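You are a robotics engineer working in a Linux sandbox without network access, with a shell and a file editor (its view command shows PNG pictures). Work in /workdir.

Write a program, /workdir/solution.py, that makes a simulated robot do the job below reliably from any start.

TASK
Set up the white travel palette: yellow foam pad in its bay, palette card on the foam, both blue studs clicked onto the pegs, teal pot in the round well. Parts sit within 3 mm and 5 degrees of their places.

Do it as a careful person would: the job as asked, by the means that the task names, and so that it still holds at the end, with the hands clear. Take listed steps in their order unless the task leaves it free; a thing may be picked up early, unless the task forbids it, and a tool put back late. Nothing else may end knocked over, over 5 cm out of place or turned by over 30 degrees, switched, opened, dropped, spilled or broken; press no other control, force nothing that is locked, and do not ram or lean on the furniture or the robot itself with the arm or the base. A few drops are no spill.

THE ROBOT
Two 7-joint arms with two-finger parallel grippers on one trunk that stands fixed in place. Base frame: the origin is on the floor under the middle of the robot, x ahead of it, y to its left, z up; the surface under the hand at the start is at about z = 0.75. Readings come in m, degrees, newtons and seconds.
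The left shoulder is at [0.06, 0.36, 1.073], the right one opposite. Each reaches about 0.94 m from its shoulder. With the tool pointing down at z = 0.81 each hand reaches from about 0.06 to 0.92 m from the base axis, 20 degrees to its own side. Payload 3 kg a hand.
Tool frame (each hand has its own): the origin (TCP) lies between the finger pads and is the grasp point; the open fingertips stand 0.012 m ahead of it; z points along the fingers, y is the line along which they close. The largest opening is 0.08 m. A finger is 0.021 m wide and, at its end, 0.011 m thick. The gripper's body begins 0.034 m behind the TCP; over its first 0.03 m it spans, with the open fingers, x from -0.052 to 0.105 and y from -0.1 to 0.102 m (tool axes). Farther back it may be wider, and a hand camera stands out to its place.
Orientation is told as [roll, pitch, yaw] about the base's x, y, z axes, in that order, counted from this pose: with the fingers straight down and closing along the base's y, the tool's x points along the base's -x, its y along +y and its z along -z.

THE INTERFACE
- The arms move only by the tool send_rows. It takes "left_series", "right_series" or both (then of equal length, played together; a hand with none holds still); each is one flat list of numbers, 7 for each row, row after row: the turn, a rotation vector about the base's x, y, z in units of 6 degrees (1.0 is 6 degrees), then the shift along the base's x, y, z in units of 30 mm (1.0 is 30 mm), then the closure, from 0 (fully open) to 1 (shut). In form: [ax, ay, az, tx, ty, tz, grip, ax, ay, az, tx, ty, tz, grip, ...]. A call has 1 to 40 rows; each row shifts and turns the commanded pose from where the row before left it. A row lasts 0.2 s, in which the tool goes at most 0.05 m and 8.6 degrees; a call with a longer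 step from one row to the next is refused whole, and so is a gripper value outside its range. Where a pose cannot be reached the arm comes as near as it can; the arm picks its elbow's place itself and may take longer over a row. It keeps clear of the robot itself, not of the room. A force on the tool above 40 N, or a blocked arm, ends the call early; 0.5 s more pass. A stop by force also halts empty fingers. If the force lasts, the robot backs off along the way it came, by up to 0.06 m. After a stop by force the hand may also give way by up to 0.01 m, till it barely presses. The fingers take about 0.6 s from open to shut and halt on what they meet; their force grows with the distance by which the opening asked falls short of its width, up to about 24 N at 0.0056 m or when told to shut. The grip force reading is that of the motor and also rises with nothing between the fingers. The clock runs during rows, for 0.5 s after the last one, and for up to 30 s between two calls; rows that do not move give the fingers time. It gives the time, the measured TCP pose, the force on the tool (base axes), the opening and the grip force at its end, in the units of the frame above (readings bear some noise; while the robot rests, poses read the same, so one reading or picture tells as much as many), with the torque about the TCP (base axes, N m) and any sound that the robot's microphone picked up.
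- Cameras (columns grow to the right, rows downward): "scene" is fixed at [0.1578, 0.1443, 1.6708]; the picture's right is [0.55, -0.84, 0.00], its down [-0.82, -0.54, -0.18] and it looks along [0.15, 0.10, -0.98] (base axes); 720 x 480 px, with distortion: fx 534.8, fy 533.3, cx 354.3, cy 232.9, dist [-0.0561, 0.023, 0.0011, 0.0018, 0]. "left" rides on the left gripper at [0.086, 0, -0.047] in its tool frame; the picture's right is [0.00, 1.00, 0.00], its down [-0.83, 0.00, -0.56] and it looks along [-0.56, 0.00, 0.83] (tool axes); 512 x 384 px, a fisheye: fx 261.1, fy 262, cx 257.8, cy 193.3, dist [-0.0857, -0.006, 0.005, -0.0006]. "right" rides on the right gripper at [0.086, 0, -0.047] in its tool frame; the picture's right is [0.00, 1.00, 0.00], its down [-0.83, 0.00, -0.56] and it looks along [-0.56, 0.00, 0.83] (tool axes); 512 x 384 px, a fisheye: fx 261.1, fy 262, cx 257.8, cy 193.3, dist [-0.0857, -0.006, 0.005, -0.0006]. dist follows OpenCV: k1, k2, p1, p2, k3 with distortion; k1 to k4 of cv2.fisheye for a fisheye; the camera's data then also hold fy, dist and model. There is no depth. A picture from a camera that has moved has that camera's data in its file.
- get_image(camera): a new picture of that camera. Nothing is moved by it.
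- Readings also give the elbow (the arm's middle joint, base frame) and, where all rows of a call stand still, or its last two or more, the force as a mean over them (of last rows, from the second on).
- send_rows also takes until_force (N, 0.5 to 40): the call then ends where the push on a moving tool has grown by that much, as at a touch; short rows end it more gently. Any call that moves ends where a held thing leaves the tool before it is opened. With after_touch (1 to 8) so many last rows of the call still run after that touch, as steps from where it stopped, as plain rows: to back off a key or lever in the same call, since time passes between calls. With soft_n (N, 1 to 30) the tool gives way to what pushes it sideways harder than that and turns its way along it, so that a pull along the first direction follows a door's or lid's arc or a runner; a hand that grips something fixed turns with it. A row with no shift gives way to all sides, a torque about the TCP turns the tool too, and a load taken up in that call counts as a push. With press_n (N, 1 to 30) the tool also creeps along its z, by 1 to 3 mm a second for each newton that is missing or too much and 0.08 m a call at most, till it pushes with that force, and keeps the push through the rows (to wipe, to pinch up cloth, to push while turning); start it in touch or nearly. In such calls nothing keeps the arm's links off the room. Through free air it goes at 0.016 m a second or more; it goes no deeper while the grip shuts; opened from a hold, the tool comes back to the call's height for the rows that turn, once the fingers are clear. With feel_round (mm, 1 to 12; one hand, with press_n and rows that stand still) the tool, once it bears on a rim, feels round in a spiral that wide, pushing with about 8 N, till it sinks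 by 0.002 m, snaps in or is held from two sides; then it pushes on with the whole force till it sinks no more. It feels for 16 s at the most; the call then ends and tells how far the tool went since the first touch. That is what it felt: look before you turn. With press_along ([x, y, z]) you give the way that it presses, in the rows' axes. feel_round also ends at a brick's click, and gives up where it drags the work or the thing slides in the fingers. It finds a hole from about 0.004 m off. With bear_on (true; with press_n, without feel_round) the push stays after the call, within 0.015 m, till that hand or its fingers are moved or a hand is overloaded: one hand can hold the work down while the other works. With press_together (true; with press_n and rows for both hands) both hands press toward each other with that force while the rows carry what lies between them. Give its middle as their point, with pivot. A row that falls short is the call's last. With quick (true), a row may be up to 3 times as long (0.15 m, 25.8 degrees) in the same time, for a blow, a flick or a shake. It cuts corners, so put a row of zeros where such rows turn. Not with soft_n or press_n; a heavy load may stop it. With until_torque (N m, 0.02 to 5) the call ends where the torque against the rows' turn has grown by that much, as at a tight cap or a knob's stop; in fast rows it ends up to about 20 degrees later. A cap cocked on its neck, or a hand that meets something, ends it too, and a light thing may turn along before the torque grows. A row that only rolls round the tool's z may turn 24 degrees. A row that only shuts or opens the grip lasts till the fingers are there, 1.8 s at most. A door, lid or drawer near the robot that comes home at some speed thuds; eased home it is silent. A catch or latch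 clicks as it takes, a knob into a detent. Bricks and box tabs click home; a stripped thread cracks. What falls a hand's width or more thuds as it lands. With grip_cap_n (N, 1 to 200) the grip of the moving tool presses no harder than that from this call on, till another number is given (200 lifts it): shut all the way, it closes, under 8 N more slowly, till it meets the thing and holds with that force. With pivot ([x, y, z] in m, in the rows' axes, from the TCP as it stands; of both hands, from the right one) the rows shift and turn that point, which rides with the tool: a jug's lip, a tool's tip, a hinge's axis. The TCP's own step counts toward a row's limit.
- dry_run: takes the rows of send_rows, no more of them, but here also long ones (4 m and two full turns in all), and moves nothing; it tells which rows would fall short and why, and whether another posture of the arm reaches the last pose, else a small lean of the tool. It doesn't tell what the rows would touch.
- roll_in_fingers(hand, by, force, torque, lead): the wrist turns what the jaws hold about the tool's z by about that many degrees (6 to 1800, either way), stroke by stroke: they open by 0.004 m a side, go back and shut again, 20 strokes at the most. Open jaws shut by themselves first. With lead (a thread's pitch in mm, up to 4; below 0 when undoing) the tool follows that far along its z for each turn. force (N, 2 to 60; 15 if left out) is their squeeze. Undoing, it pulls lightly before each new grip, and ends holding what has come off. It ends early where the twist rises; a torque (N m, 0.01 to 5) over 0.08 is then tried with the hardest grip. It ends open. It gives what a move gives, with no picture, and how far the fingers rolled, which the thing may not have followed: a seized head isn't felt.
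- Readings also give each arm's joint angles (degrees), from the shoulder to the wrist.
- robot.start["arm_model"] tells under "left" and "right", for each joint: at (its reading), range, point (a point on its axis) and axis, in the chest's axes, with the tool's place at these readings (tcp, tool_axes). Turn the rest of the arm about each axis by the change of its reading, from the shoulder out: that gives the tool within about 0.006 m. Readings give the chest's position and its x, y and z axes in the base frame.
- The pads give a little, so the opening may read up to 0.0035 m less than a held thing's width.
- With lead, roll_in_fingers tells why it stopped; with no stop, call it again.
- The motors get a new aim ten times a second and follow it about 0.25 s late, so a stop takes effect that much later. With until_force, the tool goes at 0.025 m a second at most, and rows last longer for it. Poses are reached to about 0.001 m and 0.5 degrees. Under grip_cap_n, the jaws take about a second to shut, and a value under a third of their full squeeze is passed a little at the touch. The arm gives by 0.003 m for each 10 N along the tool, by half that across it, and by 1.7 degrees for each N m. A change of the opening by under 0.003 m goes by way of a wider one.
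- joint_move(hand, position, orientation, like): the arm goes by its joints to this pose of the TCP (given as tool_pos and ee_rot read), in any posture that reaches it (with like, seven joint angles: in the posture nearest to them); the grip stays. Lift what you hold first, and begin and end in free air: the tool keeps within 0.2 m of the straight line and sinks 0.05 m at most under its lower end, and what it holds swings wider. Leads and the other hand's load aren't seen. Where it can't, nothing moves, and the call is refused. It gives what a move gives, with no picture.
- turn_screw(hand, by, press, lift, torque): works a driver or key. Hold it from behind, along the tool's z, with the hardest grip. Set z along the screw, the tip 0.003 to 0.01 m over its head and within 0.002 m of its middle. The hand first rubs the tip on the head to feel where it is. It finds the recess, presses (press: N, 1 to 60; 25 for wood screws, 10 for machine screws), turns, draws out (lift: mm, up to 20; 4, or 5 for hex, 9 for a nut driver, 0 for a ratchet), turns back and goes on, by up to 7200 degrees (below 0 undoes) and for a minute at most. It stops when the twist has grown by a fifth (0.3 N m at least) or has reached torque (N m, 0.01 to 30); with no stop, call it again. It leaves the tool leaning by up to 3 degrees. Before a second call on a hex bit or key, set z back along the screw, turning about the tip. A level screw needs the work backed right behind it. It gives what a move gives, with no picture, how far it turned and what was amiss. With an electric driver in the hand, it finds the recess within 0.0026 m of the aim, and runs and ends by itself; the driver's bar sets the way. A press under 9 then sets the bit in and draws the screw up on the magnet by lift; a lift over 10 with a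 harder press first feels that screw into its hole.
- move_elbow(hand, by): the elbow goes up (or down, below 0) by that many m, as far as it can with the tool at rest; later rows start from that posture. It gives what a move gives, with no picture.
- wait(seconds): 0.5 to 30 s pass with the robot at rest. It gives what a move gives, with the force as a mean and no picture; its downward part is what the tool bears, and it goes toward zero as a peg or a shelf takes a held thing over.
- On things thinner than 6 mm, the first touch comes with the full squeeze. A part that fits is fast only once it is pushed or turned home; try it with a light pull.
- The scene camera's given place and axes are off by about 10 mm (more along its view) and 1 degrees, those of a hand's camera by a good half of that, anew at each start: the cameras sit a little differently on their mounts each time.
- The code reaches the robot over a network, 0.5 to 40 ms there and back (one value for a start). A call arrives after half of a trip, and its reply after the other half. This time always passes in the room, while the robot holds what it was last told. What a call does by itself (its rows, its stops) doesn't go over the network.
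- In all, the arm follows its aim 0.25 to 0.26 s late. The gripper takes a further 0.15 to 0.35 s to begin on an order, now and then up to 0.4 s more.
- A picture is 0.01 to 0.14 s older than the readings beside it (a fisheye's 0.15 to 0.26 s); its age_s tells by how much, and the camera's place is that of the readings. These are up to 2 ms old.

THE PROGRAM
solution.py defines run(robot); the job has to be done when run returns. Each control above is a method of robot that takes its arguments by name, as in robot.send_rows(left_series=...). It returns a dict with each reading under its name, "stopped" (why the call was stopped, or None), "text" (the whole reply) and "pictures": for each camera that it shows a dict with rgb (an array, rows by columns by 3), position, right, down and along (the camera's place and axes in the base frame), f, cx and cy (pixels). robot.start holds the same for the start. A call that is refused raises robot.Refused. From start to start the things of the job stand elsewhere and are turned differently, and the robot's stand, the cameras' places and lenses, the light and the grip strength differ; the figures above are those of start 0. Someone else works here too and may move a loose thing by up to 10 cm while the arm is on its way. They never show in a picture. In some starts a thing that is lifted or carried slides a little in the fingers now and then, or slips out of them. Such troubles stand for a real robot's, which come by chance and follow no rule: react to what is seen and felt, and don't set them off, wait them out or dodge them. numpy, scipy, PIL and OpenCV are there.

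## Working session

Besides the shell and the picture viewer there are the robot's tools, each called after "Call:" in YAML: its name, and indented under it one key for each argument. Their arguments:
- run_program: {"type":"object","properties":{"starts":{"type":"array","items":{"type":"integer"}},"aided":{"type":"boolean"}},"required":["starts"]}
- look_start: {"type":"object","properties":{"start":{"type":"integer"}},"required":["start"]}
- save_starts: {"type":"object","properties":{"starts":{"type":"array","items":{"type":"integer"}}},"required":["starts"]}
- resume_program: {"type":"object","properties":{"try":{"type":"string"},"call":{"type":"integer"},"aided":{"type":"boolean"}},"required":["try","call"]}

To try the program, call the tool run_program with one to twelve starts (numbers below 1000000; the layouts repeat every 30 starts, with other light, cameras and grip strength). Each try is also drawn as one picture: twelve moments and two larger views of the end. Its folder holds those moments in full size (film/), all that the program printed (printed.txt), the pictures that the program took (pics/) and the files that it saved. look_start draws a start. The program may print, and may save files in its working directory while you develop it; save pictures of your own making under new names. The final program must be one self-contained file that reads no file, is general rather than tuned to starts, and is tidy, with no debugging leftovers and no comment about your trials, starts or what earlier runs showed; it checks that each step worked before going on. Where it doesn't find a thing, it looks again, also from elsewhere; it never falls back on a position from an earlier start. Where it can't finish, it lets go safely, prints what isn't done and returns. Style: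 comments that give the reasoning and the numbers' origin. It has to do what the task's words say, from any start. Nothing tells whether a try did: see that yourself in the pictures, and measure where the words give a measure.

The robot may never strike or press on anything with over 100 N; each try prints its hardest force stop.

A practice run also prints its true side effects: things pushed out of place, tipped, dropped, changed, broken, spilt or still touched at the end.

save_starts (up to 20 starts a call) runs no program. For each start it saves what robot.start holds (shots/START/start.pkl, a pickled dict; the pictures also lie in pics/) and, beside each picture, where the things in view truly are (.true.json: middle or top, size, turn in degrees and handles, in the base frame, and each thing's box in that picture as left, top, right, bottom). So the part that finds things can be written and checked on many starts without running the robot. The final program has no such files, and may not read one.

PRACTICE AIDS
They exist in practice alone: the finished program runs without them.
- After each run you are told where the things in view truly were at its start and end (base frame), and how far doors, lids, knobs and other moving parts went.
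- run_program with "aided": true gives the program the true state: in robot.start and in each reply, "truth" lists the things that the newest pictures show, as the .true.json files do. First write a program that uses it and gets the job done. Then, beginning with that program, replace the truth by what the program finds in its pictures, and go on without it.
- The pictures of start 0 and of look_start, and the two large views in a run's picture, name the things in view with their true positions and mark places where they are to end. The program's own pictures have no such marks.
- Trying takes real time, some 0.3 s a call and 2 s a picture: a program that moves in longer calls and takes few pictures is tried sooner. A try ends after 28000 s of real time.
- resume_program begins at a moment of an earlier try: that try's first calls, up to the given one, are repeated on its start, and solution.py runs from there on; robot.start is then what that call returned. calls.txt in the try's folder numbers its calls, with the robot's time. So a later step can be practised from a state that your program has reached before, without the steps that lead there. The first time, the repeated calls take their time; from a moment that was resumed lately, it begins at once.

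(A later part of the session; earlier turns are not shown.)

View /workdir/dev/m0.png

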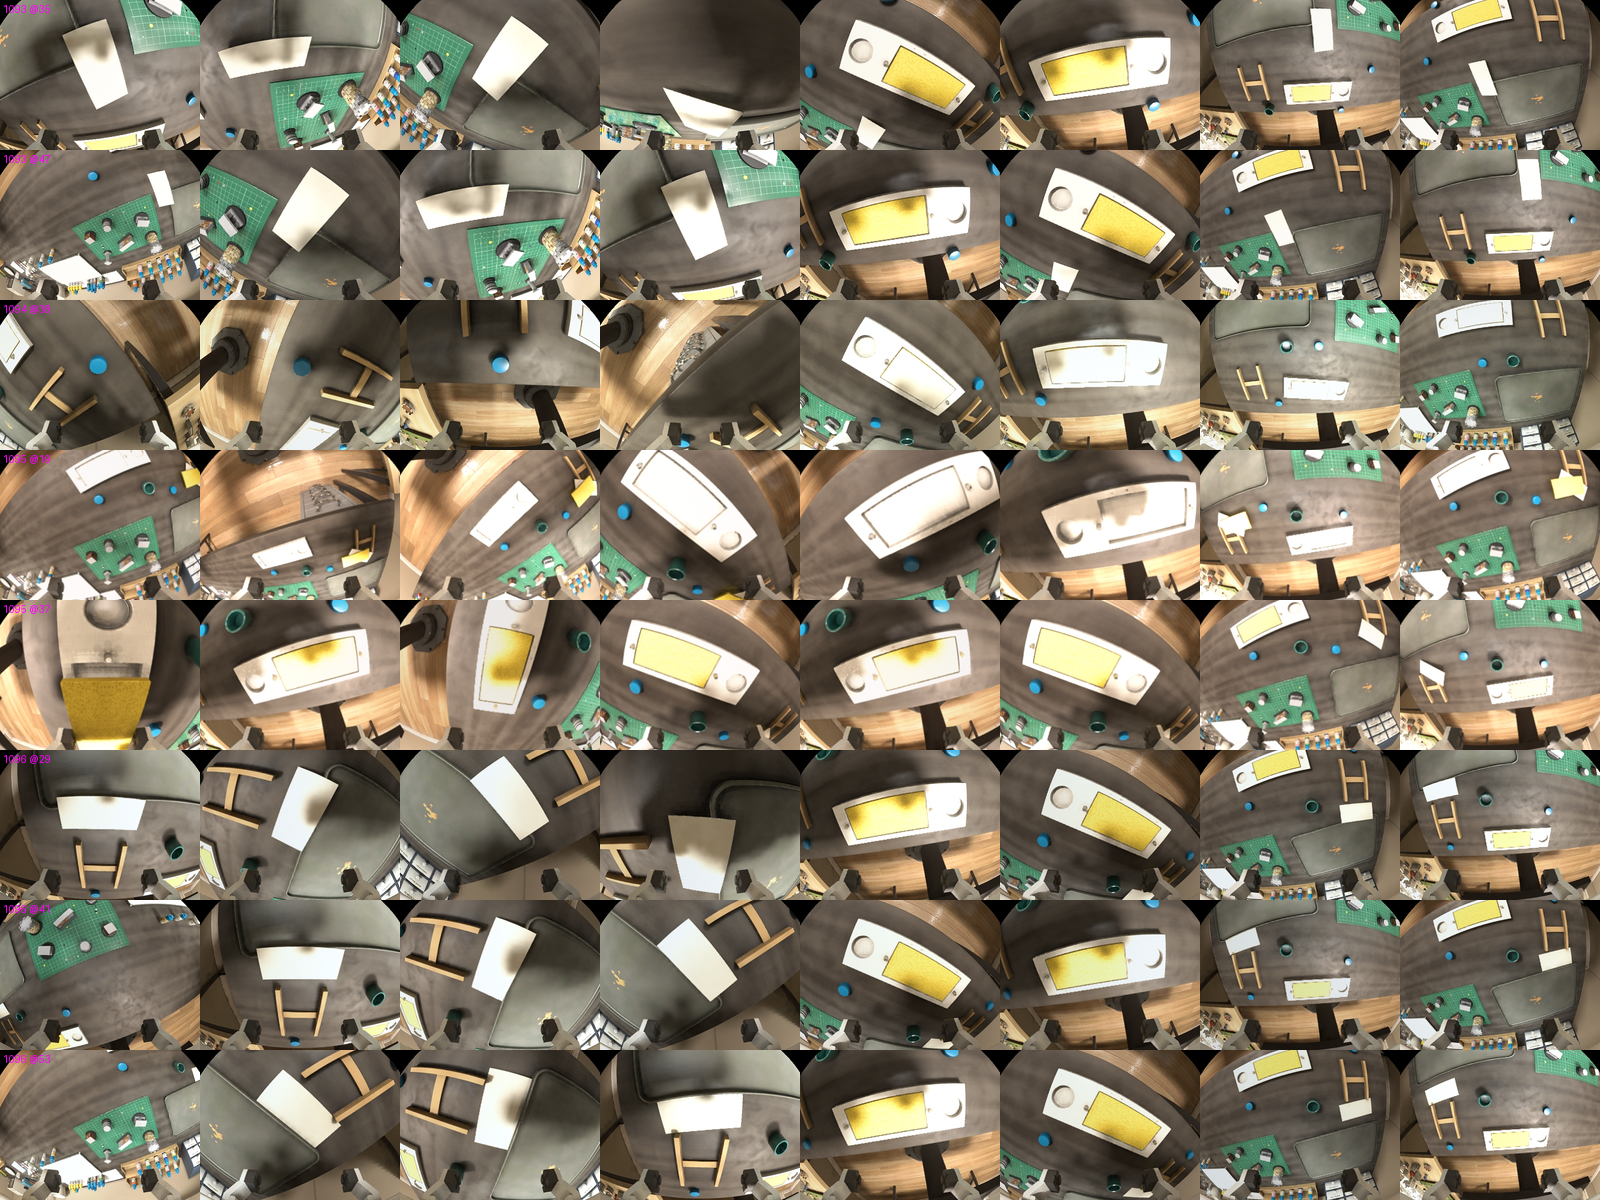

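View /workdir/dev/m1.png

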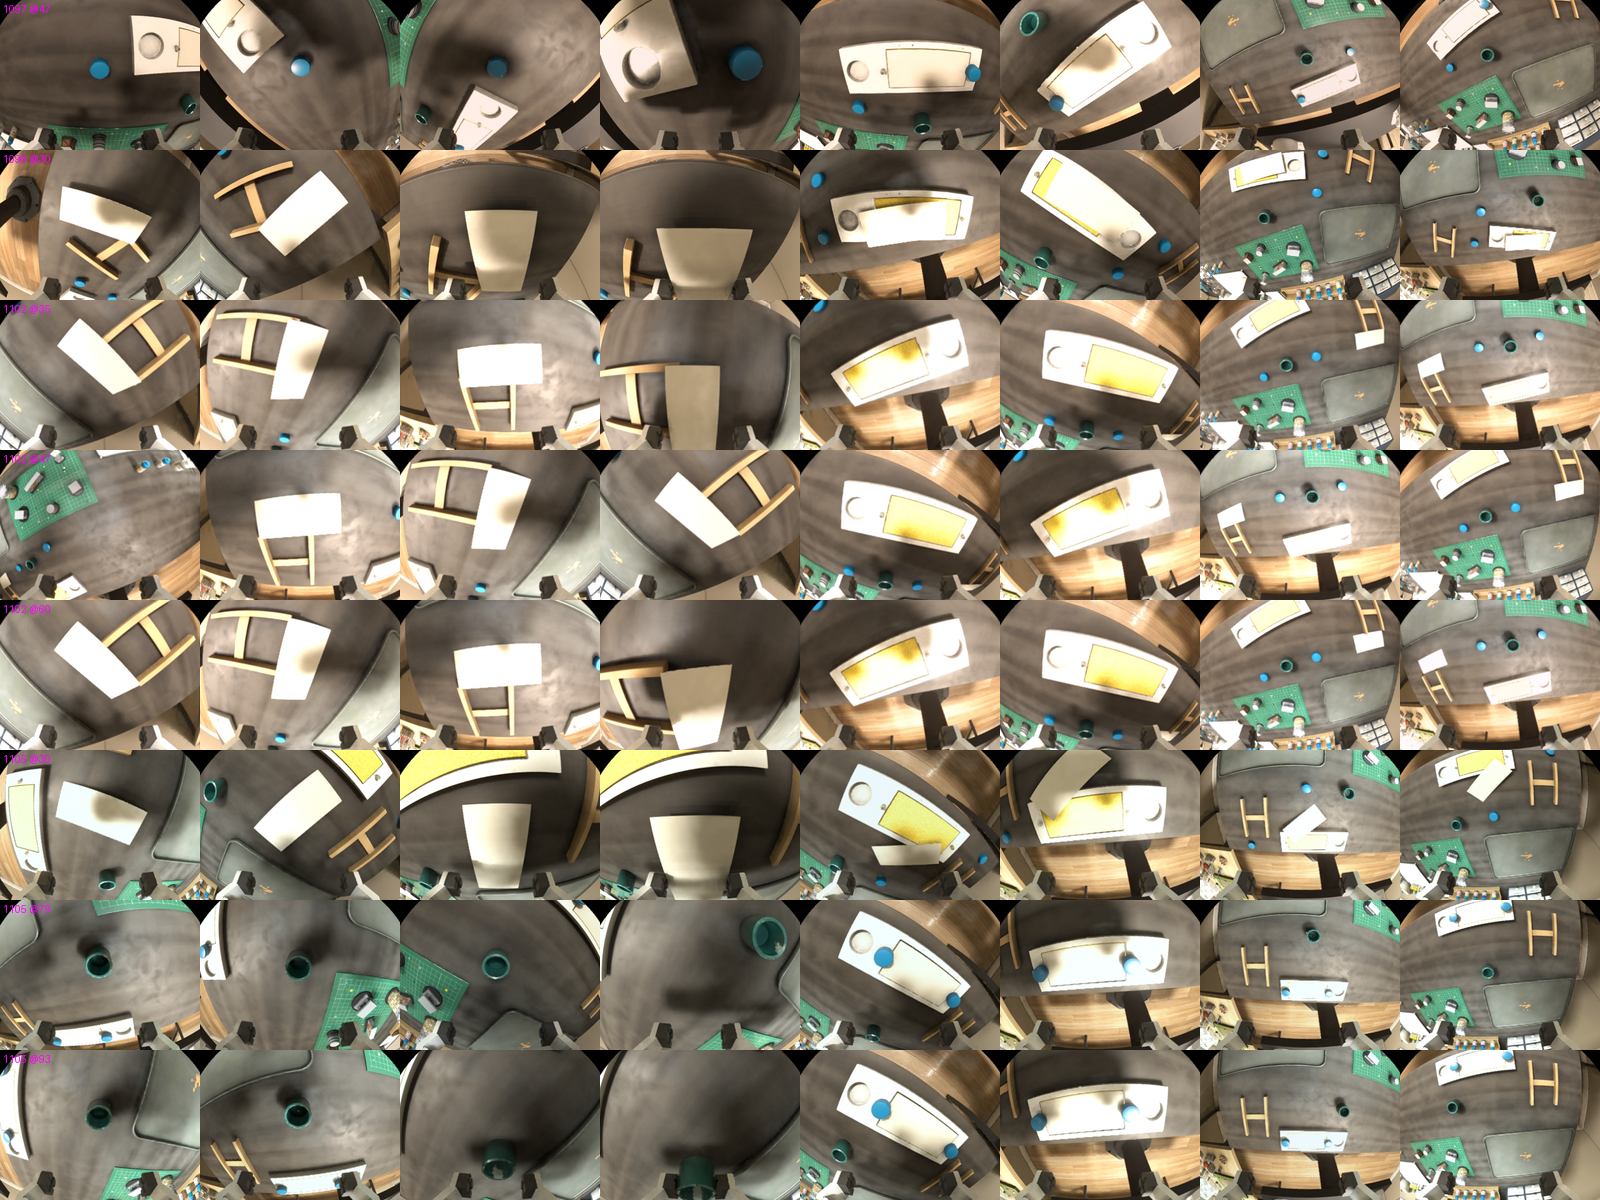

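View /workdir/dev/m2.png

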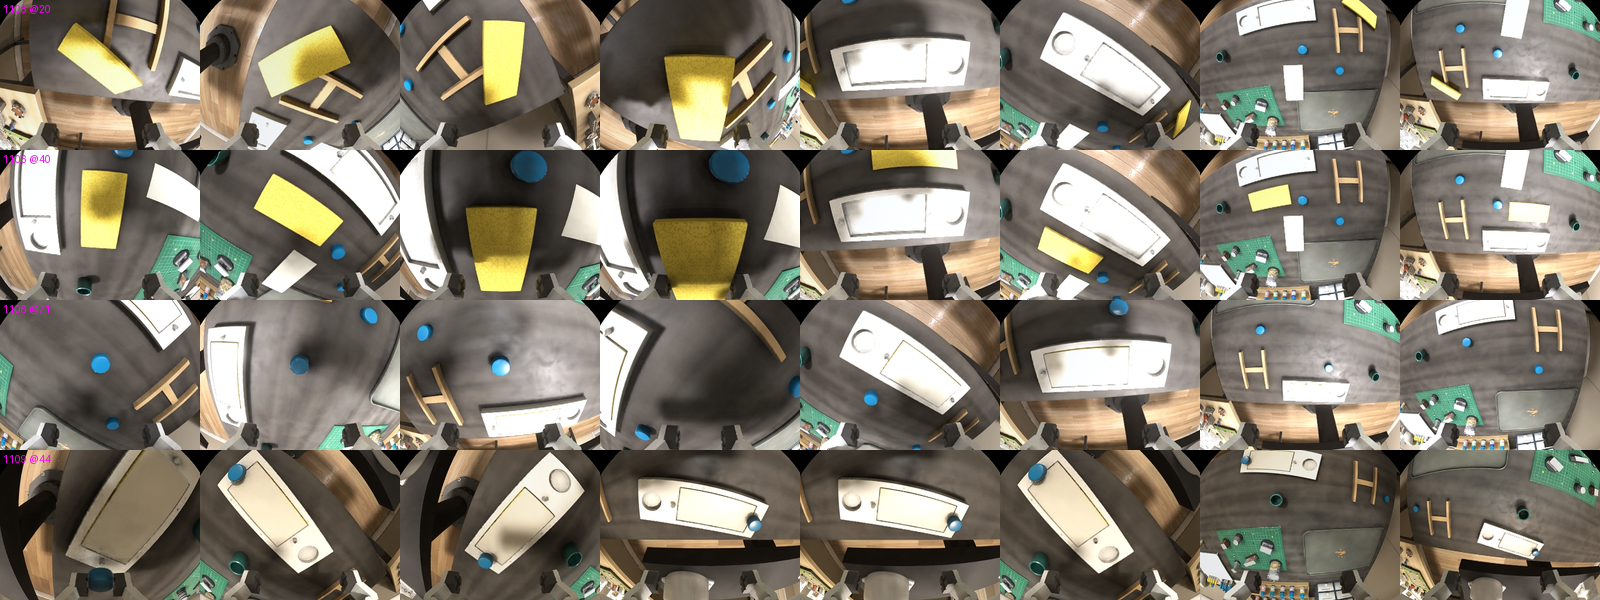

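```bash
cd /workdir && cmp solution.py runs/053_start1109/solution.py && cmp solution.py runs/051_start1080/solution.py && cmp solution.py dev/solution_051.py && echo "identical to the tested file" && python3 -m py_compile solution.py && grep -c -E 'open\(|truth' solution.py
```

```text
identical to the tested file
0
```

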